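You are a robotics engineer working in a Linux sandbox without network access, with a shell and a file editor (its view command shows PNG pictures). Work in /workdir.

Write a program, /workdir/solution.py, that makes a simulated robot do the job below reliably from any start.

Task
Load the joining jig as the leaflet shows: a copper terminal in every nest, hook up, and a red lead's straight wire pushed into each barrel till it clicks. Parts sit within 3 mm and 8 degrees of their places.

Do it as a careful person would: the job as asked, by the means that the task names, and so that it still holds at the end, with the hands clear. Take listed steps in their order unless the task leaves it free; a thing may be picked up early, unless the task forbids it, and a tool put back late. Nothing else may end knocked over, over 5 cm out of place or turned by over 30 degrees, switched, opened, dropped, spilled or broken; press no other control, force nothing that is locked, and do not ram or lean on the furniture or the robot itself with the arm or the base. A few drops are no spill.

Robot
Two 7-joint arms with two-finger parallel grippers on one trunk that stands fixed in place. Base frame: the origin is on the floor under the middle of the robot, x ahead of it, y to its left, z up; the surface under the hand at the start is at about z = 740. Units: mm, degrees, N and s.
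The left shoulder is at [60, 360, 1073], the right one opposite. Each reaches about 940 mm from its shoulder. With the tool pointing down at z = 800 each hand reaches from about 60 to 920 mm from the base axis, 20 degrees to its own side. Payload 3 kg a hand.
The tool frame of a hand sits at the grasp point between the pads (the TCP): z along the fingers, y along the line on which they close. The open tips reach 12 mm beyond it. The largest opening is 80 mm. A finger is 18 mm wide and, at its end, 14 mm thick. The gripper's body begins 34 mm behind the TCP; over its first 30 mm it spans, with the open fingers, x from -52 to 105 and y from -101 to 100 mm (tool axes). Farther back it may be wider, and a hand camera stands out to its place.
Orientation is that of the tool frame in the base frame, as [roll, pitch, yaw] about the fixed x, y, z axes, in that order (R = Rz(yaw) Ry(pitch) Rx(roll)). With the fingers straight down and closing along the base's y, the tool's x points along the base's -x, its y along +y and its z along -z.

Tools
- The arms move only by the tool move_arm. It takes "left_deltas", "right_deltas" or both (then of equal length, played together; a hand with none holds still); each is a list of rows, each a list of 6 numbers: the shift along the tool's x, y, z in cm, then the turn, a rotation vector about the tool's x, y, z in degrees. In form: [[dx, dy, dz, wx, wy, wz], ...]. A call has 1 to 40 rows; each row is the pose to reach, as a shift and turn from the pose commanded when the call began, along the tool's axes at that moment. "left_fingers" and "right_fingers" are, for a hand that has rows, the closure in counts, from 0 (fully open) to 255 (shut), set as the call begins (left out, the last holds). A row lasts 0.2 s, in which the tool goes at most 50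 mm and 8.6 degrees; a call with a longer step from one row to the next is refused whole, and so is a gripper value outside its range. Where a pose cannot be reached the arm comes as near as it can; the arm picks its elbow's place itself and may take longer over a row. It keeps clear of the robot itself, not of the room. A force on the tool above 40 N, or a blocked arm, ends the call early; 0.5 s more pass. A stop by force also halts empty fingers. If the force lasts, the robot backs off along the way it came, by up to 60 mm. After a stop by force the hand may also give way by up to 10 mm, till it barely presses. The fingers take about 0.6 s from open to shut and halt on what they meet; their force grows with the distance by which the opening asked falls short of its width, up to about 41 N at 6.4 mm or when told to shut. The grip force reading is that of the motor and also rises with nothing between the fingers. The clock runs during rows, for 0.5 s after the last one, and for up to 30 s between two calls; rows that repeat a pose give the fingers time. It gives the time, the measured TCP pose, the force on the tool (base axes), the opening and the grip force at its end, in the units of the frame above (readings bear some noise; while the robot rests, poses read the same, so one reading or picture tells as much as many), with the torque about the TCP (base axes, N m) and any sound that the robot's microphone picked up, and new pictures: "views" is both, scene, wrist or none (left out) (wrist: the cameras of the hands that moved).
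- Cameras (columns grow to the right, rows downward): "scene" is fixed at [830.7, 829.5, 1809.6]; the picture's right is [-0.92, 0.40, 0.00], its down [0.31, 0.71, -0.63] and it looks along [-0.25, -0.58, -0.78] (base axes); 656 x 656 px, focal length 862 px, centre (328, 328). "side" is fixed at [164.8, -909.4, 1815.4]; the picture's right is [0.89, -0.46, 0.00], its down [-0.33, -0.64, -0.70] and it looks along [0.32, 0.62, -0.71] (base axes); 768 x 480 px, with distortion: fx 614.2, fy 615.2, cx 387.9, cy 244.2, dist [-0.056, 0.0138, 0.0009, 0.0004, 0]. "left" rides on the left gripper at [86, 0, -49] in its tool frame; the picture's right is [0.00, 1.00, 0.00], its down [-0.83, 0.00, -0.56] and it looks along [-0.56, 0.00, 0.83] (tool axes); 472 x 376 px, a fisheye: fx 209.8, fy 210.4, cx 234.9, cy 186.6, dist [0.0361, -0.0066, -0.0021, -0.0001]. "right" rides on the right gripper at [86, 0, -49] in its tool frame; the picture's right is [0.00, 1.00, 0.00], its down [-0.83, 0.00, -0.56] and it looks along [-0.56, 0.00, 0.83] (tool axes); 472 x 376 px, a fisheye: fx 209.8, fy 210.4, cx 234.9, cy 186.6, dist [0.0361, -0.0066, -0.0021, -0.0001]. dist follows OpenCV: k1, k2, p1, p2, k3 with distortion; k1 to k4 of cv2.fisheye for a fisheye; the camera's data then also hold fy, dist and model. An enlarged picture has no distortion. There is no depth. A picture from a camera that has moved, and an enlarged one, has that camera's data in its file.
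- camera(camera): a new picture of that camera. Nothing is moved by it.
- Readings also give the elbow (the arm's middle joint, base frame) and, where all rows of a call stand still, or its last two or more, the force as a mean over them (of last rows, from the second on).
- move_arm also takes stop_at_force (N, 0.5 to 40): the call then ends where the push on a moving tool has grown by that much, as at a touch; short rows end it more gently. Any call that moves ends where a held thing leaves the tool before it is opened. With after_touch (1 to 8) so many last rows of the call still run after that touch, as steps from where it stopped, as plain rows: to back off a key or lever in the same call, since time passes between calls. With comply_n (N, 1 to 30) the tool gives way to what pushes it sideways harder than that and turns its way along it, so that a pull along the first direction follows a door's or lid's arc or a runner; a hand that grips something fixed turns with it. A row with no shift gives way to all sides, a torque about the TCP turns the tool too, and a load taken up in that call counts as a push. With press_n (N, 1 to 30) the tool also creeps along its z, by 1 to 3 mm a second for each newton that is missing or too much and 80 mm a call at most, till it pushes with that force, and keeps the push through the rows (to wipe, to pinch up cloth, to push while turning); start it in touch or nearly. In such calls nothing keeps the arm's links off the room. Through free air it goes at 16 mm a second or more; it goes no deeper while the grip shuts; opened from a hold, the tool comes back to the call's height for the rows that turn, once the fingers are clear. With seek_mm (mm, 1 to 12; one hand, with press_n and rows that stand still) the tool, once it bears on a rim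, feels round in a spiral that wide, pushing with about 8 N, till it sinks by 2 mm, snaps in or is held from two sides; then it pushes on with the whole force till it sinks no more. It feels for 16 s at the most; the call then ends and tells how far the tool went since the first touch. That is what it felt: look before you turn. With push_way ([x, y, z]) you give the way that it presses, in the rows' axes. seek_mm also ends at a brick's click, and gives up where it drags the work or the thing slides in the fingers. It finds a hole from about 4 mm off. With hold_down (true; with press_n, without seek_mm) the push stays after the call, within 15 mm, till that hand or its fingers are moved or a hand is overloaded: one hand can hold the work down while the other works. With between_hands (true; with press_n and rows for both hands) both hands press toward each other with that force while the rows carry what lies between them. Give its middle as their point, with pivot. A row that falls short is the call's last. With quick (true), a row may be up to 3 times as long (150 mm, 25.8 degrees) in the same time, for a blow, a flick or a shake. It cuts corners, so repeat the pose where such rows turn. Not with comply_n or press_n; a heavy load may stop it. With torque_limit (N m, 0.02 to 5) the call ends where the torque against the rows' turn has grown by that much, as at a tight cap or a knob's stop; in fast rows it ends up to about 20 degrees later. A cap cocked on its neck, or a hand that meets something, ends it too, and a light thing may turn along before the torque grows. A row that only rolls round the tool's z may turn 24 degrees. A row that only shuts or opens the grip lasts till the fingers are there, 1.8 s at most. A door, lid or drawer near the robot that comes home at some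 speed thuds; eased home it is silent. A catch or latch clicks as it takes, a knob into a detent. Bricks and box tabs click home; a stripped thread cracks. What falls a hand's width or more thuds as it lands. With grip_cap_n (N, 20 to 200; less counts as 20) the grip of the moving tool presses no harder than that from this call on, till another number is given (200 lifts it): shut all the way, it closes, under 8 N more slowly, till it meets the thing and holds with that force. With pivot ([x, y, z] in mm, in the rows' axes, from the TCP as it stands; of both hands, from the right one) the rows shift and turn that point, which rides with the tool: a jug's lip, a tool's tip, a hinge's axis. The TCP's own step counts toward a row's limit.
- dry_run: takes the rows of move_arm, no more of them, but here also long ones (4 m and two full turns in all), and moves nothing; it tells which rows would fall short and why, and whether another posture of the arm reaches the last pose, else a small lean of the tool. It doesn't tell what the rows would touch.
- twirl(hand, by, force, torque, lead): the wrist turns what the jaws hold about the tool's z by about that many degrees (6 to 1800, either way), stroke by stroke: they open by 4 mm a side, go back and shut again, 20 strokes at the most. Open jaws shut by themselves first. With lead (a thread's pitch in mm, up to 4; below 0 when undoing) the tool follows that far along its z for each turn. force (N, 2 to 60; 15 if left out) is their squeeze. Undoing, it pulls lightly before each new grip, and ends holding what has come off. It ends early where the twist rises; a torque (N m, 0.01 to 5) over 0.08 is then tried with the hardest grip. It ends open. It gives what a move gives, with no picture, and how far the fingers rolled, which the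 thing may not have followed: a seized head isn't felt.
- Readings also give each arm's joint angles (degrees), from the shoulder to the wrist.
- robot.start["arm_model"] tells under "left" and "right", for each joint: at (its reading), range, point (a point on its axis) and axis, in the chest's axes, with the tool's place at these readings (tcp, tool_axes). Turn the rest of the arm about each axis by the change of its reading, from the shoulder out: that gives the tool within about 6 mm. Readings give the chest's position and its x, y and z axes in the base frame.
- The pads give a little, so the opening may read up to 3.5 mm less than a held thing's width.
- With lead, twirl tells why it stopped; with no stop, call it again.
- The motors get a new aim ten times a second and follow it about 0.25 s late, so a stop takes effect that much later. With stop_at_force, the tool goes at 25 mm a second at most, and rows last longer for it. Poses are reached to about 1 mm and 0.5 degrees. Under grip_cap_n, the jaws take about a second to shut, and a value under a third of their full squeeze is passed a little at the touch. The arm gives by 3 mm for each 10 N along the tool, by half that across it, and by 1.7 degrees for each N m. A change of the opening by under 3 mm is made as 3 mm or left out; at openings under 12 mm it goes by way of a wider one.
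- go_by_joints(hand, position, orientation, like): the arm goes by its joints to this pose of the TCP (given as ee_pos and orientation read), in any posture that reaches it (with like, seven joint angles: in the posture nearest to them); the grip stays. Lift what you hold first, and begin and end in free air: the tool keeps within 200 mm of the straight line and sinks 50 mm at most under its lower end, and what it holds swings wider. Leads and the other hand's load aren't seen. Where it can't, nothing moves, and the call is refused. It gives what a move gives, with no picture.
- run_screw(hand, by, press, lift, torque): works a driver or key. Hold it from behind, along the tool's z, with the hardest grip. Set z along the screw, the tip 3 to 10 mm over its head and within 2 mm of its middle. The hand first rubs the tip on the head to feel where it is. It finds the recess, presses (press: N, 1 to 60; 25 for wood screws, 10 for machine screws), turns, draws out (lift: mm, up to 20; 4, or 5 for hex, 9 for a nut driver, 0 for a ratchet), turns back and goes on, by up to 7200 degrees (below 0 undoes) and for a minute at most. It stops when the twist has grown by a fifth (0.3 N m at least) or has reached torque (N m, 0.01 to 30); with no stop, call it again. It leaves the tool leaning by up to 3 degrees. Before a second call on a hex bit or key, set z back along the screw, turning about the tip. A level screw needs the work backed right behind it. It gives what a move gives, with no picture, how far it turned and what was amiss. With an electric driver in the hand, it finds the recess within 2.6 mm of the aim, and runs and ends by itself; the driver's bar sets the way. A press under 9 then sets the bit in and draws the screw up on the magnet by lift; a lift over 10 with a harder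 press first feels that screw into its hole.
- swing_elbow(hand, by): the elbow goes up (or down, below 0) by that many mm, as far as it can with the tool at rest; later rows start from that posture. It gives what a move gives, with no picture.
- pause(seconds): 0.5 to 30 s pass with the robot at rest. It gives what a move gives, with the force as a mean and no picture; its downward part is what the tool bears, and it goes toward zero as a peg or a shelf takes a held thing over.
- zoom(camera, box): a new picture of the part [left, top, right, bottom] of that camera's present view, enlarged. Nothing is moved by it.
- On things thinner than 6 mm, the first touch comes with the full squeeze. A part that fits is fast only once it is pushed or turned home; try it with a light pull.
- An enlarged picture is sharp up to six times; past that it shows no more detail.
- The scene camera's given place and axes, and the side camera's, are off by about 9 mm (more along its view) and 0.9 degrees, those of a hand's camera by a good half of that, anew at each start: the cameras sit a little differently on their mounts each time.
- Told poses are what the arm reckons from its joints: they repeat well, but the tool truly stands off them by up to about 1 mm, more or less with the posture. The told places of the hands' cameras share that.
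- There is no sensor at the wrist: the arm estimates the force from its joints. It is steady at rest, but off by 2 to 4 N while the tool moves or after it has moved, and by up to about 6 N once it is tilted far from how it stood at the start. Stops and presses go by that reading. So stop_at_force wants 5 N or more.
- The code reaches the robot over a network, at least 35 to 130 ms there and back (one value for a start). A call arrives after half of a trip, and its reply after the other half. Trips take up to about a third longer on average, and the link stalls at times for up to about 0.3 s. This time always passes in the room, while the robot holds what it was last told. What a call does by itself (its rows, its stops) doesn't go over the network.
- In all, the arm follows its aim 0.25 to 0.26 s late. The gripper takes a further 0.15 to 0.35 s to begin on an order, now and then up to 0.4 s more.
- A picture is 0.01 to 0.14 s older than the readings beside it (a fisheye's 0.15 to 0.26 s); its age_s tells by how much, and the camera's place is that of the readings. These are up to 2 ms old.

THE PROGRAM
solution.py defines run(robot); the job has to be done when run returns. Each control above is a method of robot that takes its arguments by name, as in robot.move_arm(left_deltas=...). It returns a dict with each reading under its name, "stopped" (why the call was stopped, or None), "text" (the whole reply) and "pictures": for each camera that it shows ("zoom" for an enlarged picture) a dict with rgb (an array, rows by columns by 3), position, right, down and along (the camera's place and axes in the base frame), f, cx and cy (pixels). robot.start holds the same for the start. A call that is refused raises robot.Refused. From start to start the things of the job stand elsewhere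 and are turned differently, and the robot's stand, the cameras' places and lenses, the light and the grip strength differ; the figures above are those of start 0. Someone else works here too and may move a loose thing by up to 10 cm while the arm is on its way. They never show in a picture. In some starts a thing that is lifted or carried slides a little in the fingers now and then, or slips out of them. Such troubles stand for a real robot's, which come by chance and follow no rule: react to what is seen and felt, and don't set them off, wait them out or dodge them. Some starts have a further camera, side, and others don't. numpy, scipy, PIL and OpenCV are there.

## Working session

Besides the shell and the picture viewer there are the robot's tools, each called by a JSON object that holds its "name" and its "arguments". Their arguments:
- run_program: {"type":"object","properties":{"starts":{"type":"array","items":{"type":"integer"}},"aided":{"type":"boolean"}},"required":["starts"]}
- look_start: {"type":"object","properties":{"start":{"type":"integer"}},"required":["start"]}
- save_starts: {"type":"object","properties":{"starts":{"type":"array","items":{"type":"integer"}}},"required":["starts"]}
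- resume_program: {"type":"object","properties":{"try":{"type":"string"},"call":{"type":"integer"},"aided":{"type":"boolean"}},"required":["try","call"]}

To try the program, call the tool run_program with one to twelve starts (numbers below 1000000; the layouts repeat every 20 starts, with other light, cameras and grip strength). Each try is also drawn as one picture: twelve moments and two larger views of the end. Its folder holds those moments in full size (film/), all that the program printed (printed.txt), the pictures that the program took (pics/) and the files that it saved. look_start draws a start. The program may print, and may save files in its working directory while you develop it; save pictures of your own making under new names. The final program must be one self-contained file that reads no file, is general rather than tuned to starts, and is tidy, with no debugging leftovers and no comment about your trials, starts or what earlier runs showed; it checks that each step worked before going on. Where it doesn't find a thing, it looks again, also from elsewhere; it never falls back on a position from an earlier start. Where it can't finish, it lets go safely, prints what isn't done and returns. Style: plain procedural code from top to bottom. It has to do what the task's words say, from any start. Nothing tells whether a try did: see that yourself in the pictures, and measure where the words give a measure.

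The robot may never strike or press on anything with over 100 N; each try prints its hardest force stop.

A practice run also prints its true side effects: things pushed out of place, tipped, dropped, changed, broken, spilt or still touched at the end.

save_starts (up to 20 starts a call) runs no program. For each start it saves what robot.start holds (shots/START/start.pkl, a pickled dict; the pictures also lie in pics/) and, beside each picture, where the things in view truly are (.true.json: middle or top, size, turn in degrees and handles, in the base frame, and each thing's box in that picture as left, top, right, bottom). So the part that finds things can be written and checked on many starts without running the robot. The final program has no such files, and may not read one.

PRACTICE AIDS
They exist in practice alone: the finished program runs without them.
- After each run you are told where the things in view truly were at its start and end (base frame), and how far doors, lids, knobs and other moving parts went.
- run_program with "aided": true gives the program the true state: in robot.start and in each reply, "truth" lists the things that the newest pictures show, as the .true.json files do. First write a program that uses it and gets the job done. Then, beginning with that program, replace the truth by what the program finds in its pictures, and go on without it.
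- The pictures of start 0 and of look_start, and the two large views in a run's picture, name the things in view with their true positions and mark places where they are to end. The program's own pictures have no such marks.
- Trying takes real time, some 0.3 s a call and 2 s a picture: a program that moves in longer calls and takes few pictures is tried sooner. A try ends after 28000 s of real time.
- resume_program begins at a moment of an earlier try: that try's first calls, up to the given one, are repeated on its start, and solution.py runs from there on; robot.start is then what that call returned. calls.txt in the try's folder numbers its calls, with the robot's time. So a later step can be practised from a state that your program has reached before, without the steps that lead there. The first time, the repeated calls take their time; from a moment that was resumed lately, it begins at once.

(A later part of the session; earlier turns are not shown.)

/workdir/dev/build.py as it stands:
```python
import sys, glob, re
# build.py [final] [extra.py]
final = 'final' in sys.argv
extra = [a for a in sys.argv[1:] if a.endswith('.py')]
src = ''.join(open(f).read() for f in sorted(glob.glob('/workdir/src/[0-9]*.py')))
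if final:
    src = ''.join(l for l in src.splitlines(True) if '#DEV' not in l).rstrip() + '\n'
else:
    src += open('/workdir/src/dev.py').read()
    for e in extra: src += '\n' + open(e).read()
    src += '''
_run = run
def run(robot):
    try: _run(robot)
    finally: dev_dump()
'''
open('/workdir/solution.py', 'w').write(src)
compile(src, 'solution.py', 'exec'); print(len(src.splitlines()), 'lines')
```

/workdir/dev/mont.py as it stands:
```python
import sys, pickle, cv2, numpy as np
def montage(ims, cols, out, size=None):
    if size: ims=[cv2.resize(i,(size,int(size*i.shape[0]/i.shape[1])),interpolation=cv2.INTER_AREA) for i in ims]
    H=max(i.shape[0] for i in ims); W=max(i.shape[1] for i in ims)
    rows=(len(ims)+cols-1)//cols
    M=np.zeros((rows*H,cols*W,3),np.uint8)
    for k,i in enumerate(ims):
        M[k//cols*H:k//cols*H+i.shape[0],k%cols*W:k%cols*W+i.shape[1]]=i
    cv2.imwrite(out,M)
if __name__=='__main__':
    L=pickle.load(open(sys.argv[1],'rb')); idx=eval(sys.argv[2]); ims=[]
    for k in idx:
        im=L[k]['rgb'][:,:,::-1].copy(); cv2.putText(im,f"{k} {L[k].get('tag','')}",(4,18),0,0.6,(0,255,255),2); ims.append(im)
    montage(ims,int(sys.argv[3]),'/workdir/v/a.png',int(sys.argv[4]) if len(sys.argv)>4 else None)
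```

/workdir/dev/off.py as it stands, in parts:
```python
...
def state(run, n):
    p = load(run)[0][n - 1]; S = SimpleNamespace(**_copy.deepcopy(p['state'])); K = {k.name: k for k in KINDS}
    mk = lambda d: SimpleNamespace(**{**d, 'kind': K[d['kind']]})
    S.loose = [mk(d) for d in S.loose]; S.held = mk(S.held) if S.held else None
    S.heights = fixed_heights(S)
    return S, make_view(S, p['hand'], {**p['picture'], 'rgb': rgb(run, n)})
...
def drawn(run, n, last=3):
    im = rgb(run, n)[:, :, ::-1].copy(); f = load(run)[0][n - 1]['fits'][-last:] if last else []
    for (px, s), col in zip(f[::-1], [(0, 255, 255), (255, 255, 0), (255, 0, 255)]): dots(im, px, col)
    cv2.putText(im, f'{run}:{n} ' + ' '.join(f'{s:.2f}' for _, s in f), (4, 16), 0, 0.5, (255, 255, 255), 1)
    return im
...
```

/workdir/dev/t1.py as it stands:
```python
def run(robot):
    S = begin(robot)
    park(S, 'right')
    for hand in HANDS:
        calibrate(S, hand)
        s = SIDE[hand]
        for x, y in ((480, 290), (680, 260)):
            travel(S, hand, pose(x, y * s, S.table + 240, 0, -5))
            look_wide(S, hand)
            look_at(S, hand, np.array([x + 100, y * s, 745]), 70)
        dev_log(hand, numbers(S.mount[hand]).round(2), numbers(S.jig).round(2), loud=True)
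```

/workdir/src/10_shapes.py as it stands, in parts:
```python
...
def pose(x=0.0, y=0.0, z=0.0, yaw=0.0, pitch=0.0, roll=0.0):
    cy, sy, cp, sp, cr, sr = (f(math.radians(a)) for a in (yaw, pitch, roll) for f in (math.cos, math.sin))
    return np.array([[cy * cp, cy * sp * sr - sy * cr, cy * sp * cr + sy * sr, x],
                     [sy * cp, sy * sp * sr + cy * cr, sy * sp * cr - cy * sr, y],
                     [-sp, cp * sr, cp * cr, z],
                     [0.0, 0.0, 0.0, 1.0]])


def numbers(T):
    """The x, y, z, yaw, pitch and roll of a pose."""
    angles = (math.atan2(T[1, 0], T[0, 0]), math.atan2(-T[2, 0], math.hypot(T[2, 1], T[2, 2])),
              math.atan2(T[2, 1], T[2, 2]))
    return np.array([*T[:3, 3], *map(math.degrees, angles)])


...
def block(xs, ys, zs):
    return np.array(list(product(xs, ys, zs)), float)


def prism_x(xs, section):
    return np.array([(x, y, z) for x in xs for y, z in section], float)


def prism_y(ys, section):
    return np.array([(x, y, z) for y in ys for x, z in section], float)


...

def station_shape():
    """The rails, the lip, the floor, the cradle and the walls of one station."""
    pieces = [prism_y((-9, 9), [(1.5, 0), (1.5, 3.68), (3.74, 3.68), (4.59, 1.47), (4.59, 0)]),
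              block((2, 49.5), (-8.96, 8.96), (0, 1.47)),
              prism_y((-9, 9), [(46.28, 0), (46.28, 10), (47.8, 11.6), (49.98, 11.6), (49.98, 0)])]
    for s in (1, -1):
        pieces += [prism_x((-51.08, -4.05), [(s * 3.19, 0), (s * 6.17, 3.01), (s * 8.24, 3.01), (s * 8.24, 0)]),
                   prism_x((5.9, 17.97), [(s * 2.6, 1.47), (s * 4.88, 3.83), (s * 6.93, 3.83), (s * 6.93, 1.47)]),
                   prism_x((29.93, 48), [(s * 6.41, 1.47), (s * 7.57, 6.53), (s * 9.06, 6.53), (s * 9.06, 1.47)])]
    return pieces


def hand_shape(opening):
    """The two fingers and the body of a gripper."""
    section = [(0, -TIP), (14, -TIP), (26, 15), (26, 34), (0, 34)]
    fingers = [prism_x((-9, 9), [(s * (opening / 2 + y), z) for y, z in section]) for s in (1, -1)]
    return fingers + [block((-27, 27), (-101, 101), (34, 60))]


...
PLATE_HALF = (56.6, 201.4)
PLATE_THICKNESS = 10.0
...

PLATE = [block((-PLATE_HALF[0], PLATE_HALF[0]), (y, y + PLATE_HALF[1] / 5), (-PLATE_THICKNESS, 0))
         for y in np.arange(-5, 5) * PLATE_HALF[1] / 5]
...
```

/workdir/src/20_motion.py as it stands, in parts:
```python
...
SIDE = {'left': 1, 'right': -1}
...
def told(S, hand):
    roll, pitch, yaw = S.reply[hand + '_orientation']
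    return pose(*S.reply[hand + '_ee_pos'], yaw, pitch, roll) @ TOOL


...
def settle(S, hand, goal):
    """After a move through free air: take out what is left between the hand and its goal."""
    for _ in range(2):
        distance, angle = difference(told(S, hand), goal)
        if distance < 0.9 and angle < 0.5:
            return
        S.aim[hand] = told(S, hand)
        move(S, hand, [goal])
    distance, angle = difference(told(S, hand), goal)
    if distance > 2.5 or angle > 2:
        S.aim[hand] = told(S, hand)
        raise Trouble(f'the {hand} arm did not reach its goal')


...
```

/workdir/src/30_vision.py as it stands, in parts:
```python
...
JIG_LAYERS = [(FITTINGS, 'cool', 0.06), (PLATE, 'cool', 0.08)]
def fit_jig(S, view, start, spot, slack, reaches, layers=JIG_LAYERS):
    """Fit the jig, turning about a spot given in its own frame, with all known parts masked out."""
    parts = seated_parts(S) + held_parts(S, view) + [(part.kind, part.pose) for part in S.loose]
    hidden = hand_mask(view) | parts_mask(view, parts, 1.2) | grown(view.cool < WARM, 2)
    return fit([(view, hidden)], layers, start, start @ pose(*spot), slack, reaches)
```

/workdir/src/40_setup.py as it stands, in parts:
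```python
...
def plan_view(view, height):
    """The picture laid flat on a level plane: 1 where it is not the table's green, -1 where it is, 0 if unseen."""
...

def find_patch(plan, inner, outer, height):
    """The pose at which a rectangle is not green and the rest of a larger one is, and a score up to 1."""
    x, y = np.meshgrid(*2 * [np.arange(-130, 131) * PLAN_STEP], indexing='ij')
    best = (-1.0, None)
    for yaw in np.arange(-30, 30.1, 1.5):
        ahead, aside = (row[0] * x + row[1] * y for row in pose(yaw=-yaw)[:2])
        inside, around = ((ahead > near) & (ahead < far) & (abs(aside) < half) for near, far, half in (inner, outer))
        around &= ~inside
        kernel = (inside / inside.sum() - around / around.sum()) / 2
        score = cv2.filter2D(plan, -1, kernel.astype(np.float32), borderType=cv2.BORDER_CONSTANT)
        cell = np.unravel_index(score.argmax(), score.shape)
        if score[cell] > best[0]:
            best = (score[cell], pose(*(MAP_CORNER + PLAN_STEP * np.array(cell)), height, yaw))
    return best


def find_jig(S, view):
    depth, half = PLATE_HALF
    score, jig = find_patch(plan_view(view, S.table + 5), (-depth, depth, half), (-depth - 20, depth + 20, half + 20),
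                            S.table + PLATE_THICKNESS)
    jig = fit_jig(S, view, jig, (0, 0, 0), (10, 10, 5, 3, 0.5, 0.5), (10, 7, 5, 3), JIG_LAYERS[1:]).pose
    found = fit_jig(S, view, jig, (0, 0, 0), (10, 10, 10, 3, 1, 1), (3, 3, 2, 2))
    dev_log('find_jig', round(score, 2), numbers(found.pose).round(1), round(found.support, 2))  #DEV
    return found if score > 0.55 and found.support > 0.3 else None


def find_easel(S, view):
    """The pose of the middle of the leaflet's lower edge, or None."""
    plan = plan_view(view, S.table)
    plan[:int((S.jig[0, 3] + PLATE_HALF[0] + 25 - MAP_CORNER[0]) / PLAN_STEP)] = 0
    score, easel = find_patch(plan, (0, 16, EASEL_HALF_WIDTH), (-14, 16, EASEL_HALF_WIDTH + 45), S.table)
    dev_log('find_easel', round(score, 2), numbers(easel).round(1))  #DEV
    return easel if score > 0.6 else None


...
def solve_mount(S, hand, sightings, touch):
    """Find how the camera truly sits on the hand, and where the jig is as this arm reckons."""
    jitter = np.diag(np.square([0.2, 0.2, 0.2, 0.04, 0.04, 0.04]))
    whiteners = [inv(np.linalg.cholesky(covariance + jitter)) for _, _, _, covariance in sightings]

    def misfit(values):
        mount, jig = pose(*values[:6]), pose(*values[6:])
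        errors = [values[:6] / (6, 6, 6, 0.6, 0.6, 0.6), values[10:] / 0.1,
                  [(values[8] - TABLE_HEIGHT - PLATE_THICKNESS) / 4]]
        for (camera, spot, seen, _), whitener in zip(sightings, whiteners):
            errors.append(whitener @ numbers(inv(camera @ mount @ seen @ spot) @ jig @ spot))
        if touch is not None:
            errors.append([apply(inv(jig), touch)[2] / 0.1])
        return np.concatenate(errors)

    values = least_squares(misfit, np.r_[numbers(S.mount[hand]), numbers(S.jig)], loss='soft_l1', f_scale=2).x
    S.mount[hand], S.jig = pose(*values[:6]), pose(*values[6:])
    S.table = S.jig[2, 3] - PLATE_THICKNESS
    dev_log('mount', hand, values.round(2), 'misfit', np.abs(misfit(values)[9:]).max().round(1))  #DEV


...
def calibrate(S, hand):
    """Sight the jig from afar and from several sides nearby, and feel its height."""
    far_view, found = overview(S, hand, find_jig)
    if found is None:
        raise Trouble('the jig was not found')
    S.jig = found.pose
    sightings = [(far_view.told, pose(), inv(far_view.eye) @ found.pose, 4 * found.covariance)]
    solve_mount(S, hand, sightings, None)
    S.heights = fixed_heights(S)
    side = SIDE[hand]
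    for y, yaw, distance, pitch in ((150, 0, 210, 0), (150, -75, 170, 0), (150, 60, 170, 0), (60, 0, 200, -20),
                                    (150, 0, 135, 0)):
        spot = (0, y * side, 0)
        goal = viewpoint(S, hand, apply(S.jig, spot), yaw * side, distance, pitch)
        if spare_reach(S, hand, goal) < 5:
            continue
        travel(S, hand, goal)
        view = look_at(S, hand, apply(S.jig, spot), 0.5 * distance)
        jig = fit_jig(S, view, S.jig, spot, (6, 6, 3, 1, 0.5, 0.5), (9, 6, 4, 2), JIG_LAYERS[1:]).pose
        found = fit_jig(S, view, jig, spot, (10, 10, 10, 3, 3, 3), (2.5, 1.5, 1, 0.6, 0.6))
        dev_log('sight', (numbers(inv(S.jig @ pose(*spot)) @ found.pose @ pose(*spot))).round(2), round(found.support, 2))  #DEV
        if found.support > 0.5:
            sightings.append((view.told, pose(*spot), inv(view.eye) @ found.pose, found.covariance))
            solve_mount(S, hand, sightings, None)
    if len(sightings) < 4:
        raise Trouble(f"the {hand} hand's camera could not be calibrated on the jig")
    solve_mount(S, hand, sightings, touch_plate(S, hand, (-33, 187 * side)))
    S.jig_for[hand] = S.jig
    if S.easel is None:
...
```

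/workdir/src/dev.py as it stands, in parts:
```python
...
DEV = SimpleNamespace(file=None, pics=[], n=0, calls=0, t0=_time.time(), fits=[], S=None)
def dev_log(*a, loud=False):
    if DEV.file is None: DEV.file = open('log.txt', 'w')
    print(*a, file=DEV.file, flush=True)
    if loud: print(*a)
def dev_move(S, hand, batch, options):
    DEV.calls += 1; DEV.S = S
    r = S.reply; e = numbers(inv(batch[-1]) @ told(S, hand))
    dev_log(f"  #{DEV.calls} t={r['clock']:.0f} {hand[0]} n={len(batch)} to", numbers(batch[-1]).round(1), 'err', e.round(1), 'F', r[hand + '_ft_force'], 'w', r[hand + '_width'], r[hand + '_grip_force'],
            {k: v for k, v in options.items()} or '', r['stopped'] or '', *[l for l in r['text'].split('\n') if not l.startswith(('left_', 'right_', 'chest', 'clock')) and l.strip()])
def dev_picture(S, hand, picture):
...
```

```bash
cd /workdir && cat runs/008_start0/log.txt && ls runs/008_start0 runs/008_start0/pics && python3 dev/off.py 8 "range(1,7)" 3
```

```text
  #1 t=2 r n=9 to [ 380. -480. 1000.    0.    0.    0.] err [-0.8 -0.3 -0.2 -0.  -0.   0.1] F [0.1, 2.1, 0.2] w 80.0 0.1   right joints allow a turn about the tool's z of: [190.0, -240.0]
  #2 t=5 l n=7 to [ 450.   30. 1100.    0.  -12.    0.] err [-0.6 -0.3  0.3 -0.1 -0.  -0. ] F [1.3, 0.3, 0.3] w 80.0 0.1 {'left_fingers': 0}  left joints allow a turn about the tool's z of: [260.0, -80.0]
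  #3 picture 1
find_jig 0.88 [590.8 -25.6 748.   -0.3   1.9  -0.5] 0.88
mount left [ -0.    -1.48   1.41   0.32   0.31  -1.27 599.26 -22.75 750.91  -0.23   0.03  -0.01] misfit 1.4
  #4 t=8 l n=8 to [567.7 127.2 876.2   0.    0.    0. ] err [-0.3  0.6 -0.7 -0.2 -0.2 -0.2] F [0.4, 0.5, -0.9] w 80.0 0.1   left joints allow a turn about the tool's z of: [270.0, -100.0]
  #5 t=8 l n=2 to [567.7 127.2 876.2   0.    0.    0. ] err [ 0.3 -1.1  0.8  0.3  0.3 -0. ] F [-0.2, -0.1, 1.4] w 80.0 0.0   left joints allow a turn about the tool's z of: [270.0, -100.0]
  #6 t=9 l n=2 to [567.7 127.2 876.2   0.    0.    0. ] err [-0.3  0.3 -0.2 -0.2  0.1  0.5] F [0.4, 0.1, 0.9] w 80.0 0.1   left joints allow a turn about the tool's z of: [270.0, -100.0]
  #7 picture 2
sight [-1.4   0.73 -9.13  1.67  3.77  1.56] 0.31
  #8 t=12 l n=12 to [597.3 136.6 843.1 -75.    0.    0. ] err [-0.2 -0.3  0.1  0.   0.1  0.3] F [0.9, 0.1, -0.7] w 80.0 0.1   left joints allow a turn about the tool's z of: [190.0, -210.0]
  #9 picture 3
sight [-6.08 -7.7  -0.81  1.67 -2.32  0.24] 0.17
  #10 t=18 l n=21 to [595.1 118.8 843.1  60.    0.    0. ] err [ 0.1  0.2 -0.3 -0.1 -0.4  0.2] F [1.1, 0.1, 0.4] w 80.0 0.1   left joints allow a turn about the tool's z of: [330.0, -70.0]
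  #11 picture 4
sight [-8.89  8.59 -3.57  0.34 -0.8   0.66] 0.33
  #12 t=20 l n=11 to [534.5  37.2 851.8   0.  -20.    0. ] err [-0.9  0.3 -0.7 -0.1 -0.1  0.3] F [1.0, 0.9, -0.8] w 80.0 0.0   left joints allow a turn about the tool's z of: [300.0, -120.0]
  #13 t=21 l n=2 to [534.5  37.2 851.8   0.  -20.    0. ] err [ 0.4  0.   0.2  0.1  0.1 -0.2] F [1.0, 0.2, -0.4] w 80.0 0.1   left joints allow a turn about the tool's z of: [300.0, -120.0]
  #14 picture 5
sight [-7.96 -2.99  4.98 -0.02 -1.85 -0.25] 0.21
  #15 t=23 l n=4 to [609.9 127.2 814.2   0.    0.    0. ] err [ 0.1 -0.4  0.4 -0.3  0.3 -0.2] F [0.6, -0.1, 1.0] w 80.0 0.1   left joints allow a turn about the tool's z of: [270.0, -130.0]
  #16 picture 6
sight [ -2.02   1.04 -10.48   2.4    3.42   1.08] 0.25
real time 11 cpu 1 calls 16 pictures 6 clock 22.9
runs/008_start0:
calls.txt
film
film.png
log.txt
pics
pics.pkl
printed.txt
solution.py

runs/008_start0/pics:
000_left.json
000_left.png
000_right.json
000_right.png
000_scene.json
000_scene.png
000_side.json
000_side.png
003_zoom.json
003_zoom.png
008_zoom.json
008_zoom.png
010_zoom.json
010_zoom.png
013_zoom.json
013_zoom.png
017_zoom.json
017_zoom.png
020_zoom.json
020_zoom.png
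```

View /workdir/v/a.png

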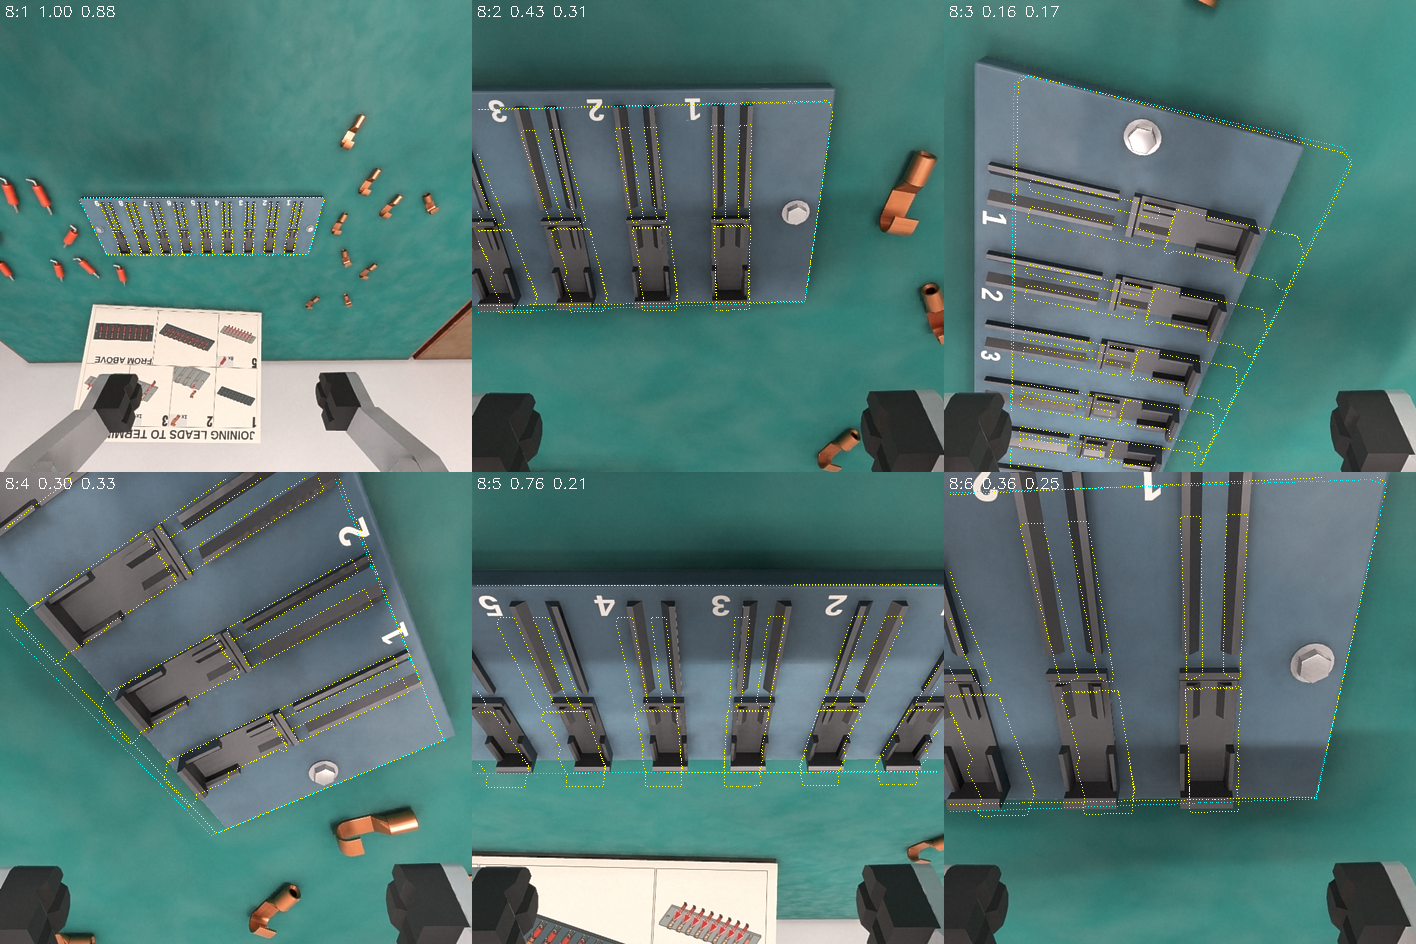

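```bash
cd /workdir
python3 - <<'EOF'
import re
p='src/40_setup.py'; s=open(p).read()
s=s.replace('''def find_patch(plan, inner, outer, height):''','''def find_patch(plan, inner, outer, height, yaws=np.arange(-30, 30.1, 1.5)):''')
s=s.replace('''    for yaw in np.arange(-30, 30.1, 1.5):
        ahead''','''    for yaw in yaws:
        ahead''')
old=s[s.index('def find_jig(S, view):'):s.index('def find_easel')]
new='''def find_plate(S, view, **options):
    depth, half = PLATE_HALF
    return find_patch(plan_view(view, S.table + 5), (-depth, depth, half), (-depth - 20, depth + 20, half + 20),
                      S.table + PLATE_THICKNESS, **options)


def find_jig(S, view):
    """The fit of the jig in a picture of the whole table, or None."""
    score, jig = find_plate(S, view)
    jig = fit_jig(S, view, jig, (0, 0, 0), (10, 10, 5, 3, 0.05, 0.2), (10, 7, 5, 3), JIG_LAYERS[1:]).pose
    found = fit_jig(S, view, jig, (0, 0, 0), (10, 10, 10, 3, 0.05, 0.5), (3, 3, 2, 2))
    dev_log('find_jig', round(score, 2), numbers(found.pose).round(1), round(found.support, 2))  #DEV
    return found if score > 0.55 and found.support > 0.3 else None


'''
s=s.replace(old,new)
s=s.replace('''inv(far_view.eye) @ found.pose, 4 * found.covariance)]''','''inv(far_view.eye) @ found.pose, np.diag(np.square([2, 1, 2, 0.3, 3, 1])))]''')
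old=s[s.index("        jig = fit_jig(S, view, S.jig, spot, (6, 6, 3"):s.index("        dev_log('sight'")]
new='''        jig = S.jig if len(sightings) > 3 else find_plate(S, view, yaws=[numbers(S.jig)[3]])[1]
        jig = fit_jig(S, view, jig, spot, (6, 6, 6, 1, 0.3, 0.3), (6, 4, 3, 2), JIG_LAYERS[1:]).pose
        found = fit_jig(S, view, jig, spot, (10, 10, 10, 3, 3, 3), (2.5, 1.5, 1, 0.6, 0.6))
'''
s=s.replace(old,new)
s=s.replace("(150, 60, 170, 0), (60, 0, 200, -20),","(150, 60, 170, 0), (120, 0, 200, -20),")
s=s.replace(", loss='soft_l1', f_scale=2).x",").x")
open(p,'w').write(s)
p='src/20_motion.py'; s=open(p).read()
s=s.replace("if distance < 0.9 and angle < 0.5:","if distance < 1.6 and angle < 0.9:")
open(p,'w').write(s)
p='src/dev.py'; s=open(p).read()
s=s.replace("('left_', 'right_', 'chest', 'clock')","('left_', 'right_', 'chest', 'clock', 'left joints allow', 'right joints allow')")
open(p,'w').write(s)
EOF
python3 dev/build.py dev/t1.py
```

```text
764 lines
```

{"name": "run_program", "arguments": {"starts": [0]}}

```text
start 0: the program ran to its end; ended at 65 s after 52 calls; force stops 0; side effects: none; picture: runs/009_start0/film.png
truly, at the start (base frame, mm): large copper terminal middle [430.0, 199.0, 747.0], turned -109.0 degrees; large copper terminal middle [498.0, 250.0, 747.0], turned -108.0 degrees; large copper terminal middle [534.0, 368.0, 747.0], turned -46.0 degrees; large copper terminal middle [572.0, 225.0, 747.0], turned -101.0 degrees; large copper terminal middle [539.0, 304.0, 747.0], turned -111.0 degrees; large copper terminal middle [649.0, 262.0, 747.0], turned -61.0 degrees; large copper terminal middle [787.0, 226.0, 747.0], turned -117.0 degrees; large copper terminal middle [780.0, 310.0, 747.0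], turned -59.0 degrees; large copper terminal middle [686.0, 324.0, 747.0], turned -113.0 degrees; thick red lead middle [520.0, -284.0, 746.0], turned -94.0 degrees; thick red lead middle [517.0, -334.0, 746.0], turned -107.0 degrees; thick red lead middle [499.0, -412.0, 746.0], turned -88.0 degrees; thick red lead middle [693.0, -213.0, 746.0], turned -96.0 degrees; thick red lead middle [597.0, -277.0, 746.0], turned -137.0 degrees; thick red lead middle [599.0, -420.0, 746.0], turned -127.0 degrees; thick red lead middle [672.0, -276.0, 746.0], turned -70.0 degrees
truly, at the end (base frame, mm): large copper terminal middle [430.0, 199.0, 747.0], turned -109.0 degrees; large copper terminal middle [498.0, 250.0, 747.0], turned -108.0 degrees; large copper terminal middle [534.0, 368.0, 747.0], turned -46.0 degrees; large copper terminal middle [572.0, 225.0, 747.0], turned -101.0 degrees; large copper terminal middle [539.0, 304.0, 747.0], turned -111.0 degrees; large copper terminal middle [649.0, 262.0, 747.0], turned -61.0 degrees; large copper terminal middle [787.0, 226.0, 747.0], turned -117.0 degrees; large copper terminal middle [780.0, 310.0, 747.0], turned -59.0 degrees; large copper terminal middle [686.0, 324.0, 747.0], turned -113.0 degrees; thick red lead middle [520.0, -284.0, 746.0], turned -94.0 degrees; thick red lead middle [517.0, -334.0, 746.0], turned -107.0 degrees; thick red lead middle [499.0, -412.0, 746.0], turned -88.0 degrees; thick red lead middle [693.0, -213.0, 746.0], turned -96.0 degrees; thick red lead middle [597.0, -277.0, 746.0], turned -137.0 degrees; thick red lead middle [599.0, -420.0, 746.0], turned -127.0 degrees; thick red lead middle [672.0, -276.0, 746.0], turned -70.0 degrees
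left [ 2.19 -3.99 -8.43  0.2   0.42  0.08] [578.96 -19.78 749.66   0.16   0.27   0.01]
right [ 0.42 -4.59 -7.62  0.45  0.28  0.29] [578.87 -19.89 749.9    0.07   0.27  -0.03]
real time 39 cpu 5 calls 52 pictures 20 clock 65.2
```

```bash
cd /workdir && cut -c1-200 runs/009_start0/log.txt
```

```text
  #1 t=2 r n=9 to [ 380. -480. 1000.    0.    0.    0.] err [-0.8 -0.3 -0.2 -0.  -0.   0.1] F [0.1, 2.1, 0.2] w 80.0 0.1  
  #2 t=5 l n=7 to [ 450.   30. 1100.    0.  -12.    0.] err [-0.6 -0.3  0.3 -0.1 -0.  -0. ] F [1.3, 0.3, 0.3] w 80.0 0.1 {'left_fingers': 0} 
  #3 picture 1
find_jig 0.88 [591.  -25.8 748.6  -0.2   0.1  -0.4] 0.88
mount left [  0.     0.62  -0.6    0.07   0.07  -0.04 591.29 -25.13 749.62  -0.23   0.    -0.  ] misfit 0.3
  #4 t=8 l n=7 to [559.7 124.8 874.9   0.    0.    0. ] err [-0.4  0.1 -0.4 -0.  -0.  -0.1] F [0.5, 0.3, 0.0] w 80.0 0.1  
  #5 picture 2
sight [-3.52  1.95 -4.23  0.01  1.69 -0.66] 0.84
mount left [ -0.16  -3.24  -8.92  -0.23   0.9   -1.41 586.16 -20.2  753.09   0.54   0.12  -0.06] misfit 3.2
  #6 t=11 l n=12 to [582.2 139.1 845.1 -75.    0.    0. ] err [ 0.1 -0.1  0.1 -0.2  0.1 -0.2] F [0.2, 0.2, 0.6] w 80.0 0.1  
  #7 picture 3
sight [-6.92 -3.67  1.54  0.33 -0.61 -1.43] 0.75
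mount left [  3.39  -6.67  -8.52  -0.57   0.49  -0.38 580.82 -18.3  750.79   0.76   0.48  -0.48] misfit 7.6
  #8 t=16 l n=21 to [574.  123.3 841.7  60.    0.    0. ] err [-0.3 -0.2 -0.   0.   0.1  0. ] F [1.5, 1.0, 0.3] w 80.0 0.2  
  #9 picture 4
sight [-2.71 -2.47 -0.26  0.05 -1.35  0.78] 0.81
mount left [  1.27  -3.78  -8.94  -0.27   0.74   0.02 580.35 -19.93 750.81   0.73   0.27  -0.06] misfit 12.7
  #10 t=19 l n=11 to [513.8 100.  851.6   0.  -20.    0. ] err [-0.7  0.  -0.   0.1 -0.1  0. ] F [0.5, 0.0, 1.2] w 80.0 0.0  
  #11 picture 5
sight [-0.78  0.68 -0.74 -0.03 -0.33 -0.11] 0.77
mount left [  1.73  -4.78  -7.03   0.04   0.58   0.11 579.48 -19.84 748.22   0.38   0.2   -0.01] misfit 13.8
  #12 t=20 l n=4 to [588.5 130.1 811.5   0.    0.    0. ] err [-0.2  0.3  0.3 -0.2 -0.  -0.3] F [-0.1, 0.6, -0.9] w 80.0 0.1  
  #13 picture 6
sight [ 0.94  0.4  -0.73  0.07  0.61  0.28] 0.77
mount left [  1.82  -5.4   -6.57   0.03   0.54   0.07 579.57 -19.78 747.39   0.38   0.27  -0.01] misfit 12.8
  #14 t=22 l n=3 to [545.4 167.  784.9   0.4  -0.    0. ] err [-0.7  0.1 -0.5 -0.1 -0.2  0. ] F [1.1, -0.4, -0.7] w 0.0 31.0 {'left_fingers': 252} 
  #15 t=23 l n=4 to [545.4 167.  767.9   0.4  -0.    0. ] err [-0.5 -0.5 -0.2 -0.1 -0.1  0. ] F [1.7, 0.3, -0.5] w 0.0 30.7 {'stop_at_force': 10} 
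  #16 t=24 l n=2 to [545.4 167.  765.9   0.4  -0.    0. ] err [-0.2 -0.6  0.  -0.1 -0.1  0. ] F [1.0, 0.2, -0.6] w 0.0 31.1  
  #17 t=25 l n=2 to [545.4 167.  763.9   0.4  -0.    0. ] err [-0.3 -0.5 -0.2 -0.1 -0.1  0. ] F [1.2, 0.1, -0.2] w 0.0 30.7  
  #18 t=26 l n=2 to [545.4 167.  761.9   0.4  -0.    0. ] err [-0.3 -0.6  0.4 -0.1 -0.1  0. ] F [0.6, 0.1, 0.8] w 0.0 30.6  
  #19 t=27 l n=2 to [545.4 167.  759.9   0.4  -0.    0. ] err [-0.3 -0.6  2.4 -0.1 -0.1  0. ] F [-0.6, 0.6, 4.5] w 0.0 30.1  
  #20 t=28 l n=2 to [545.4 167.  784.9   0.4  -0.    0. ] err [-0.2  0.1 -0.2 -0.1 -0.1  0. ] F [1.3, 0.1, -0.8] w 0.0 30.4  
mount left [  2.19  -3.99  -8.43   0.2    0.42   0.08 578.96 -19.78 749.66   0.16   0.27   0.01] misfit 12.9
find_easel 0.89 [ 810.  -110.   739.7   -4.5    0.     0. ]
  #21 t=30 l n=7 to [480.  290.  979.7   0.   -5.    0. ] err [-0.7 -0.1 -0.3  0.1  0.1 -0.2] F [1.9, -0.6, 0.0] w 0.0 29.9  
  #22 picture 7
  #23 picture 8
  #24 t=32 l n=6 to [680.  260.  979.7   0.   -5.    0. ] err [ 0.3  0.2 -0.5  0.   0.2 -0.1] F [0.9, 0.2, -1.2] w 0.0 30.7  
  #25 picture 9
  #26 picture 10
left [ 2.19 -3.99 -8.43  0.2   0.42  0.08] [578.96 -19.78 749.66   0.16   0.27   0.01]
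  #27 t=35 l n=10 to [380.  480.  999.7   0.    0.    0. ] err [-0.7 -0.1 -0.4  0.1 -0.   0.2] F [1.3, -0.8, 0.5] w 0.0 30.9  
  #28 t=38 r n=12 to [ 450.   -30.  1099.7    0.   -12.     0. ] err [ 0.3  0.  -0.2 -0.   0.  -0. ] F [0.8, 0.1, 1.0] w 80.0 0.1 {'right_fingers': 0} 
  #29 picture 11
find_jig 0.89 [591.7 -22.6 750.1   0.3   0.1  -0.3] 0.85
mount right [  0.    -0.05   0.05   0.05   0.05   0.   591.66 -22.13 750.03   0.33   0.    -0.  ] misfit 0.2
  #30 t=41 r n=8 to [ 560.5 -172.2  875.1    0.     0.     0. ] err [-0.1 -0.3  0.   0.  -0.   0.1] F [0.6, -0.1, 0.3] w 80.0 0.0  
  #31 picture 12
sight [-3.31  1.55 -1.96 -0.04  0.07 -0.58] 0.71
mount right [  0.04  -0.57  -3.29   0.63   0.25   0.07 586.86 -19.77 750.34  -0.06   0.02  -0.02] misfit 0.8
  #32 t=45 r n=12 to [ 584.3 -179.   842.4   75.     0.     0. ] err [-0.2 -0.3 -0.4 -0.1 -0.   0.2] F [-0.1, 0.0, 0.2] w 80.0 0.0  
  #33 picture 13
sight [-6.2   5.3  -1.64  0.04  0.24  0.34] 0.72
mount right [ -1.23  -5.09  -7.19   0.37   0.2    0.31 579.72 -21.25 749.68   0.16   0.12  -0.01] misfit 3.5
  #34 t=50 r n=21 to [ 575.3 -163.   841.6  -60.     0.     0. ] err [ 0.3 -0.1  0.2  0.2  0.2  0.2] F [1.5, -0.8, -1.0] w 80.0 0.0  
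  #35 picture 14
sight [-3.87  0.98 -0.61  0.17 -0.33 -0.07] 0.76
mount right [  1.77  -4.06  -7.78   0.7   -0.15   0.41 579.64 -19.82 750.15  -0.28   0.09  -0.08] misfit 6.0
  #36 t=52 r n=11 to [ 514.3 -139.9  851.     0.   -20.     0. ] err [ 0.  -0.2  0.4 -0.   0.3 -0.1] F [0.2, 0.8, -0.1] w 80.0 0.0  
  #37 picture 15
sight [-0.72 -0.65 -0.47 -0.33  0.18 -0.08] 0.73
mount right [  1.51  -5.35  -6.03   0.73  -0.05   0.37 579.77 -19.89 748.13  -0.32   0.15  -0.02] misfit 6.2
  #38 t=54 r n=4 to [ 589.1 -169.9  811.2    0.     0.     0. ] err [-0.9 -0.3  0.3  0.2  0.2  0.3] F [0.3, -0.1, 1.3] w 80.0 0.1  
  #39 picture 16
sight [ 1.22  0.23 -0.38 -0.23  1.07 -0.5 ] 0.76
mount right [  0.88  -6.23  -5.44   0.66   0.13   0.29 579.61 -19.88 747.25  -0.19   0.27   0.  ] misfit 8.4
  #40 t=55 r n=3 to [ 546.1 -206.8  784.8   -0.2   -0.     0. ] err [ 0.1 -0.5  0.4 -0.  -0.1  0.3] F [0.4, 1.3, 0.2] w 0.0 30.2 {'right_fingers': 252} 
  #41 t=57 r n=4 to [ 546.1 -206.8  767.8   -0.2   -0.     0. ] err [-0.3 -0.   0.2  0.1 -0.   0.2] F [-0.3, -1.0, 0.5] w 0.0 30.3 {'stop_at_force': 10} 
  #42 t=58 r n=2 to [ 546.1 -206.8  765.8   -0.2   -0.     0. ] err [-0.3 -0.   0.1  0.1 -0.   0.2] F [0.7, -1.1, 0.4] w 0.0 30.9  
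  #43 t=59 r n=2 to [ 546.1 -206.8  763.8   -0.2   -0.     0. ] err [-0.3 -0.2  0.3  0.1 -0.   0.2] F [0.9, 0.1, 1.2] w 0.0 30.8  
  #44 t=60 r n=2 to [ 546.1 -206.8  761.8   -0.2   -0.     0. ] err [-0.3 -0.2  0.8 -0.  -0.   0.2] F [-0.5, 0.1, 2.4] w 0.0 30.2  
  #45 t=61 r n=2 to [ 546.1 -206.8  759.8   -0.2   -0.     0. ] err [-0.3 -0.2  2.8 -0.  -0.   0.1] F [-1.5, 0.0, 5.9] w 0.0 31.0  
  #46 t=62 r n=2 to [ 546.1 -206.8  784.8   -0.2   -0.     0. ] err [-0.2 -0.1  0.   0.1 -0.   0.2] F [-0.4, -0.1, 1.0] w 0.0 30.6  
mount right [  0.42  -4.59  -7.62   0.45   0.28   0.29 578.87 -19.89 749.9    0.07   0.27  -0.03] misfit 8.4
  #47 t=63 r n=6 to [ 480.  -290.   979.9    0.    -5.     0. ] err [ 0.3 -0.2 -0.2  0.2 -0.1  0.1] F [0.3, 0.5, -0.5] w 0.0 31.3  
  #48 picture 17
  #49 picture 18
  #50 t=65 r n=6 to [ 680.  -260.   979.9    0.    -5.     0. ] err [-0.3 -0.2 -0.2  0.2  0.1  0. ] F [-1.2, -0.3, 1.0] w 0.0 30.8  
  #51 picture 19
  #52 picture 20
right [ 0.42 -4.59 -7.62  0.45  0.28  0.29] [578.87 -19.89 749.9    0.07   0.27  -0.03]
real time 39 cpu 5 calls 52 pictures 20 clock 65.2
```

```bash
cd /workdir && cat > dev/x1.py <<'EOF'
from off import *
S,v=state(9,6)
im=drawn(9,6,1); c=cv2.applyColorMap(np.clip((v.cool+0.1)*450,0,255).astype('u1'),cv2.COLORMAP_TURBO)
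S,v2=state(9,2)
im2=drawn(9,2,1); c2=cv2.applyColorMap(np.clip((v2.cool+0.1)*450,0,255).astype('u1'),cv2.COLORMAP_TURBO)
montage([cv2.resize(i,None,fx=1.8,fy=1.8,interpolation=cv2.INTER_NEAREST) for i in (im,c,im2,c2)],2,'/workdir/v/a.png')
EOF
cd dev && python3 x1.py
```

```text
(no output)
```

View /workdir/v/a.png

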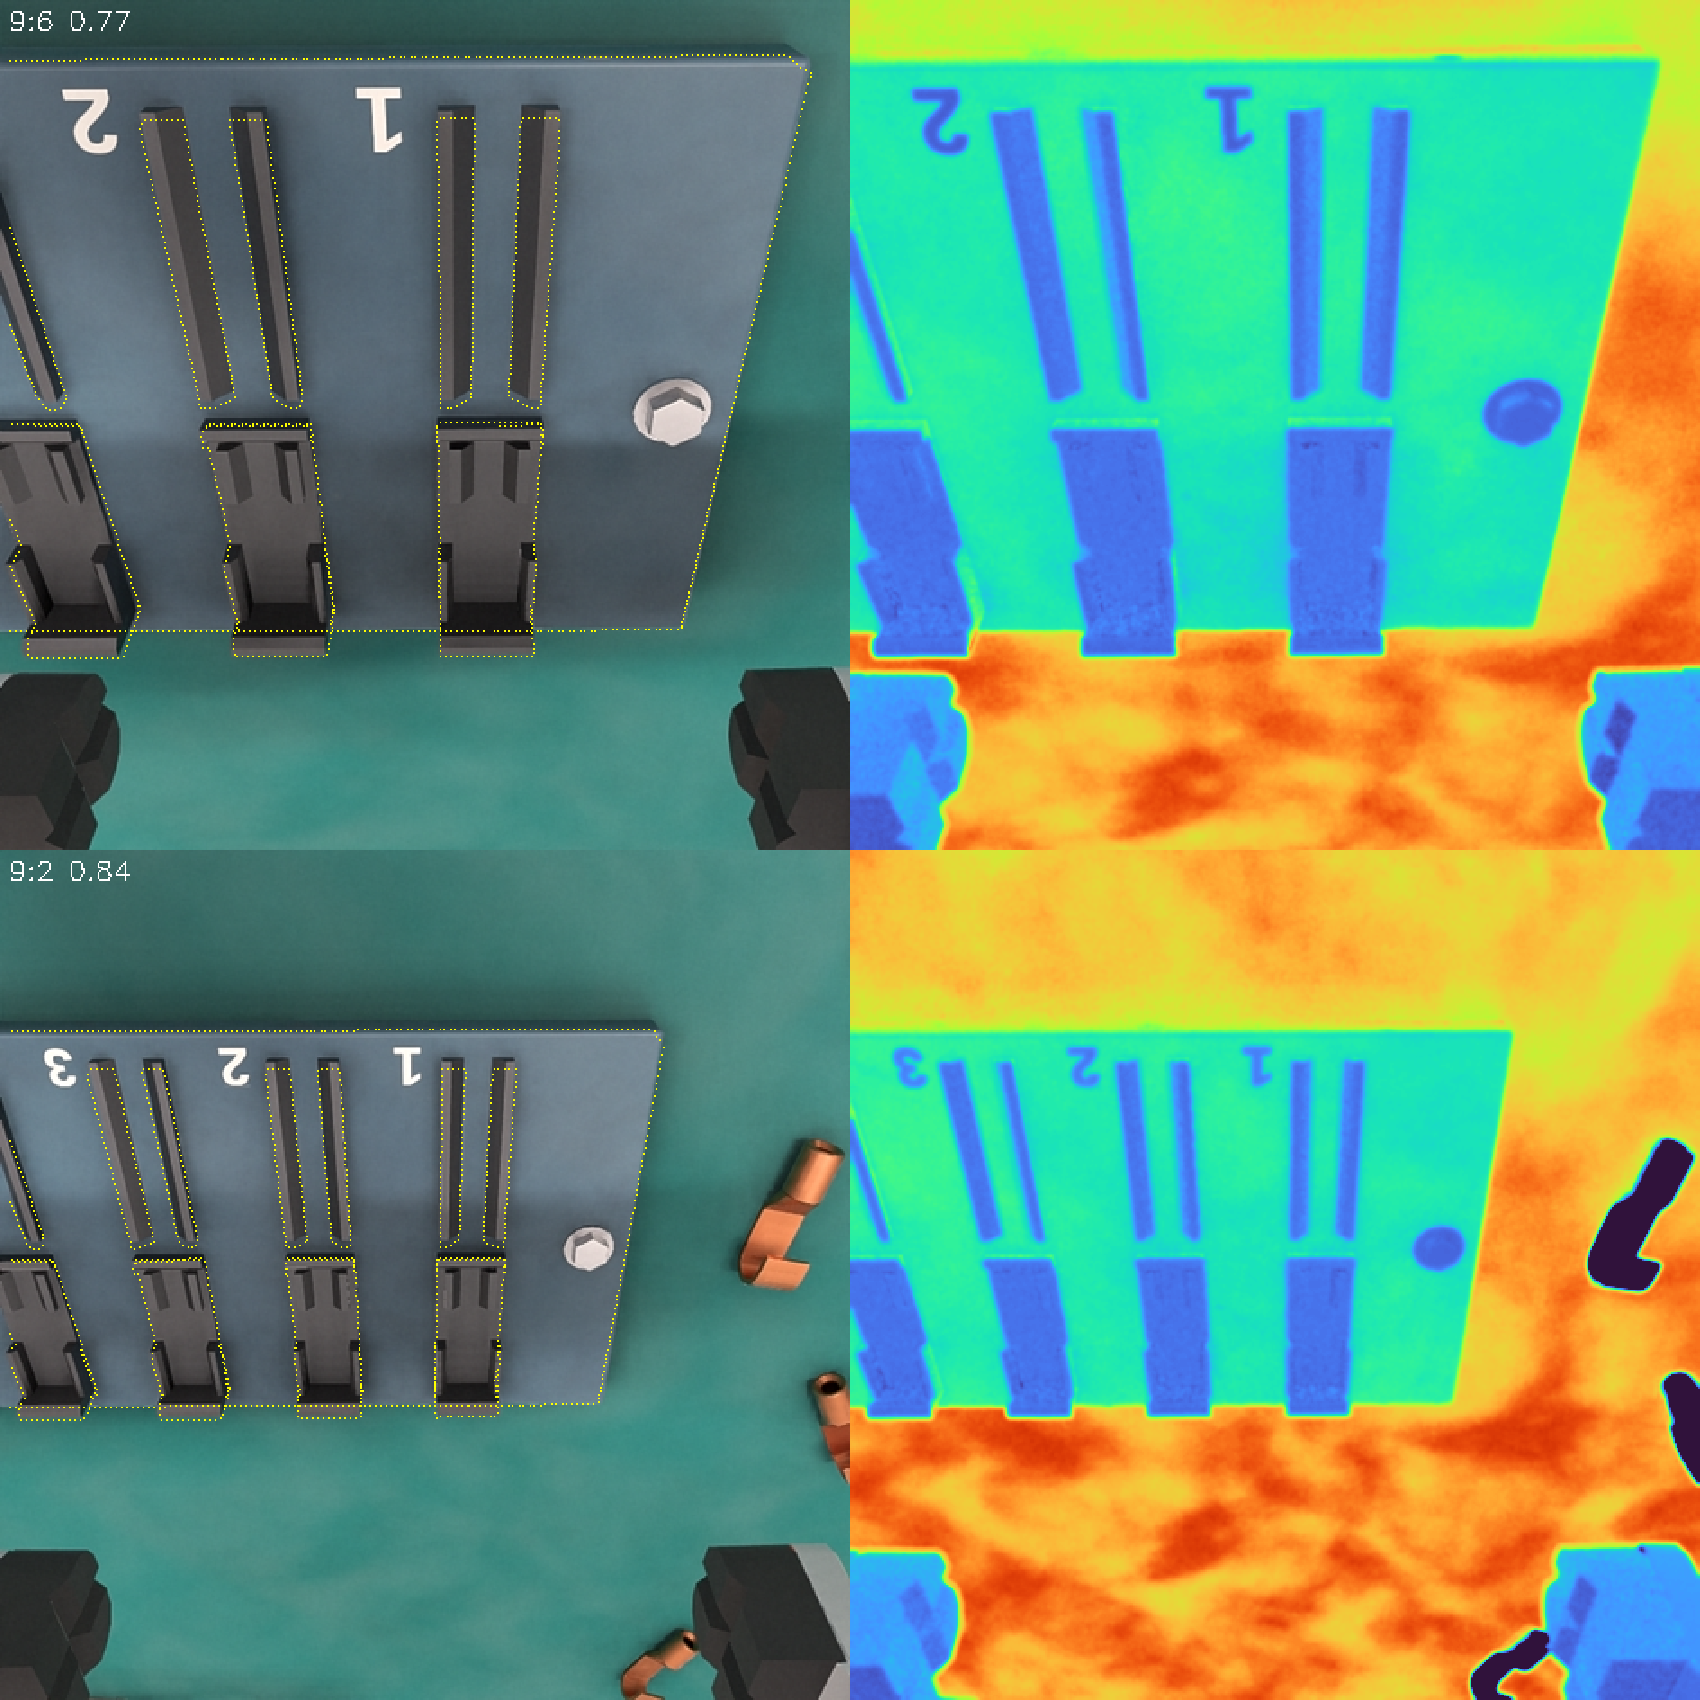

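```bash
cd /workdir && python3 - <<'EOF'
p='src/10_shapes.py'; s=open(p).read()
old=s[s.index('def station_shape():'):s.index('def hand_shape')]
new='''def station_shape():
    """The faces of a station's lip, floor, walls and rails that look upward or inward.

    The outer upright faces are left out, as they take on the colour of the plate.
    """
    pieces = [prism_y((-9, 9), [(1.5, 3.68), (3.74, 3.68), (4.59, 1.47)]),
              block((4.59, 29.93), (-8.96, 8.96), [1.47]), block((29.93, 46.28), (-6.41, 6.41), [1.47]),
              prism_y((-9, 9), [(46.28, 6.53), (46.28, 10), (47.8, 11.6), (49.98, 11.6)])]
    for s in (1, -1):
        pieces += [prism_x((-51.08, -4.05), [(s * 3.19, 0), (s * 6.17, 3.01)]),
                   prism_x((-51.08, -4.05), [(s * 6.17, 3.01), (s * 8.24, 3.01)]),
                   prism_x((5.9, 17.97), [(s * 2.6, 1.47), (s * 4.88, 3.83), (s * 6.93, 3.83)]),
                   prism_x((29.93, 46.28), [(s * 6.41, 1.47), (s * 7.57, 6.53), (s * 9.06, 6.53)])]
    return pieces


'''
s=s.replace(old,new)
s=s.replace("(y, y + PLATE_HALF[1] / 5), (-PLATE_THICKNESS, 0))","(y, y + PLATE_HALF[1] / 5), [0])")
open(p,'w').write(s)
p='src/40_setup.py'; s=open(p).read()
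s=s.replace("plan_view(view, S.table + 5)","plan_view(view, S.table + PLATE_THICKNESS)")
s=s.replace("np.abs(misfit(values)[9:]).max().round(1))","np.abs(misfit(values)[9:]).max().round(1)); DEV.misfit = misfit(values)")
open(p,'w').write(s)
EOF
cat > dev/x2.py <<'EOF'
from off import *
for hand,ns,last,touch in (('left',range(2,7),7,(545.1,166.4,762.3-12.4)),('right',range(12,17),17,(545.8,-207,762.6-12.4))):
    F,_=state(9,last); sights=[]; side=SIDE[hand]
    for n,y in zip(ns,(150,150,150,120,150)):
        S,v=state(9,n); S.mount=F.mount; S.jig=F.jig; v.eye=v.told@S.mount[hand]; spot=(0,y*side,0)
        f=fit_jig(S,v,S.jig,spot,(10,10,10,3,3,3),(2.5,1.5,1,.6,.6))
        sights.append((v.told,pose(*spot),inv(v.eye)@f.pose,f.covariance)); print(n,f.support.round(2),np.sqrt(np.diag(f.covariance)).round(2))
    solve_mount(F,hand,sights,np.array(touch))
    for c,sp,seen,_ in sights: print(numbers(inv(F.jig@sp)@c@F.mount[hand]@seen@sp).round(2))
EOF
cd dev && python3 x2.py
```

```text
2 0.88 [0.07 0.03 0.12 0.04 0.1  0.08]
3 0.86 [0.05 0.08 0.11 0.04 0.07 0.04]
4 0.92 [0.05 0.04 0.09 0.05 0.1  0.08]
5 0.87 [0.1  0.03 0.07 0.05 0.05 0.04]
6 0.89 [0.05 0.03 0.07 0.04 0.08 0.08]
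mount left [  2.42  -2.32  -7.87   0.49   0.36   0.42 577.86 -19.62 749.3   -0.05  -0.11   0.2 ] misfit 6.7
[-0.26  0.2  -0.33  0.06 -0.09  0.21]
[-0.14 -0.22  1.47 -0.06  0.24  0.11]
[ 0.3  -0.38 -0.02 -0.13 -0.02 -0.29]
[ 0.01  0.11 -0.45  0.06 -0.17  0.02]
[ 0.27  0.38 -0.41  0.04 -0.12  0.12]
12 0.85 [0.07 0.03 0.12 0.04 0.09 0.08]
13 0.86 [0.05 0.08 0.1  0.04 0.07 0.04]
14 0.89 [0.05 0.05 0.08 0.05 0.1  0.08]
15 0.87 [0.1  0.03 0.07 0.05 0.05 0.04]
16 0.89 [0.05 0.03 0.07 0.04 0.08 0.08]
mount right [  0.31  -3.14  -7.27   0.28   0.3    0.54 577.78 -19.99 749.75   0.23  -0.05  -0.14] misfit 4.0
[-0.25  0.47  0.61 -0.05 -0.   -0.14]
[ 0.18 -0.05 -0.19  0.11  0.26 -0.02]
[-0.02 -0.11 -0.21  0.25 -0.1   0.23]
[-0.25 -0.24 -0.12 -0.19 -0.17 -0.06]
[ 0.39 -0.02 -0.   -0.11 -0.06 -0.22]
```

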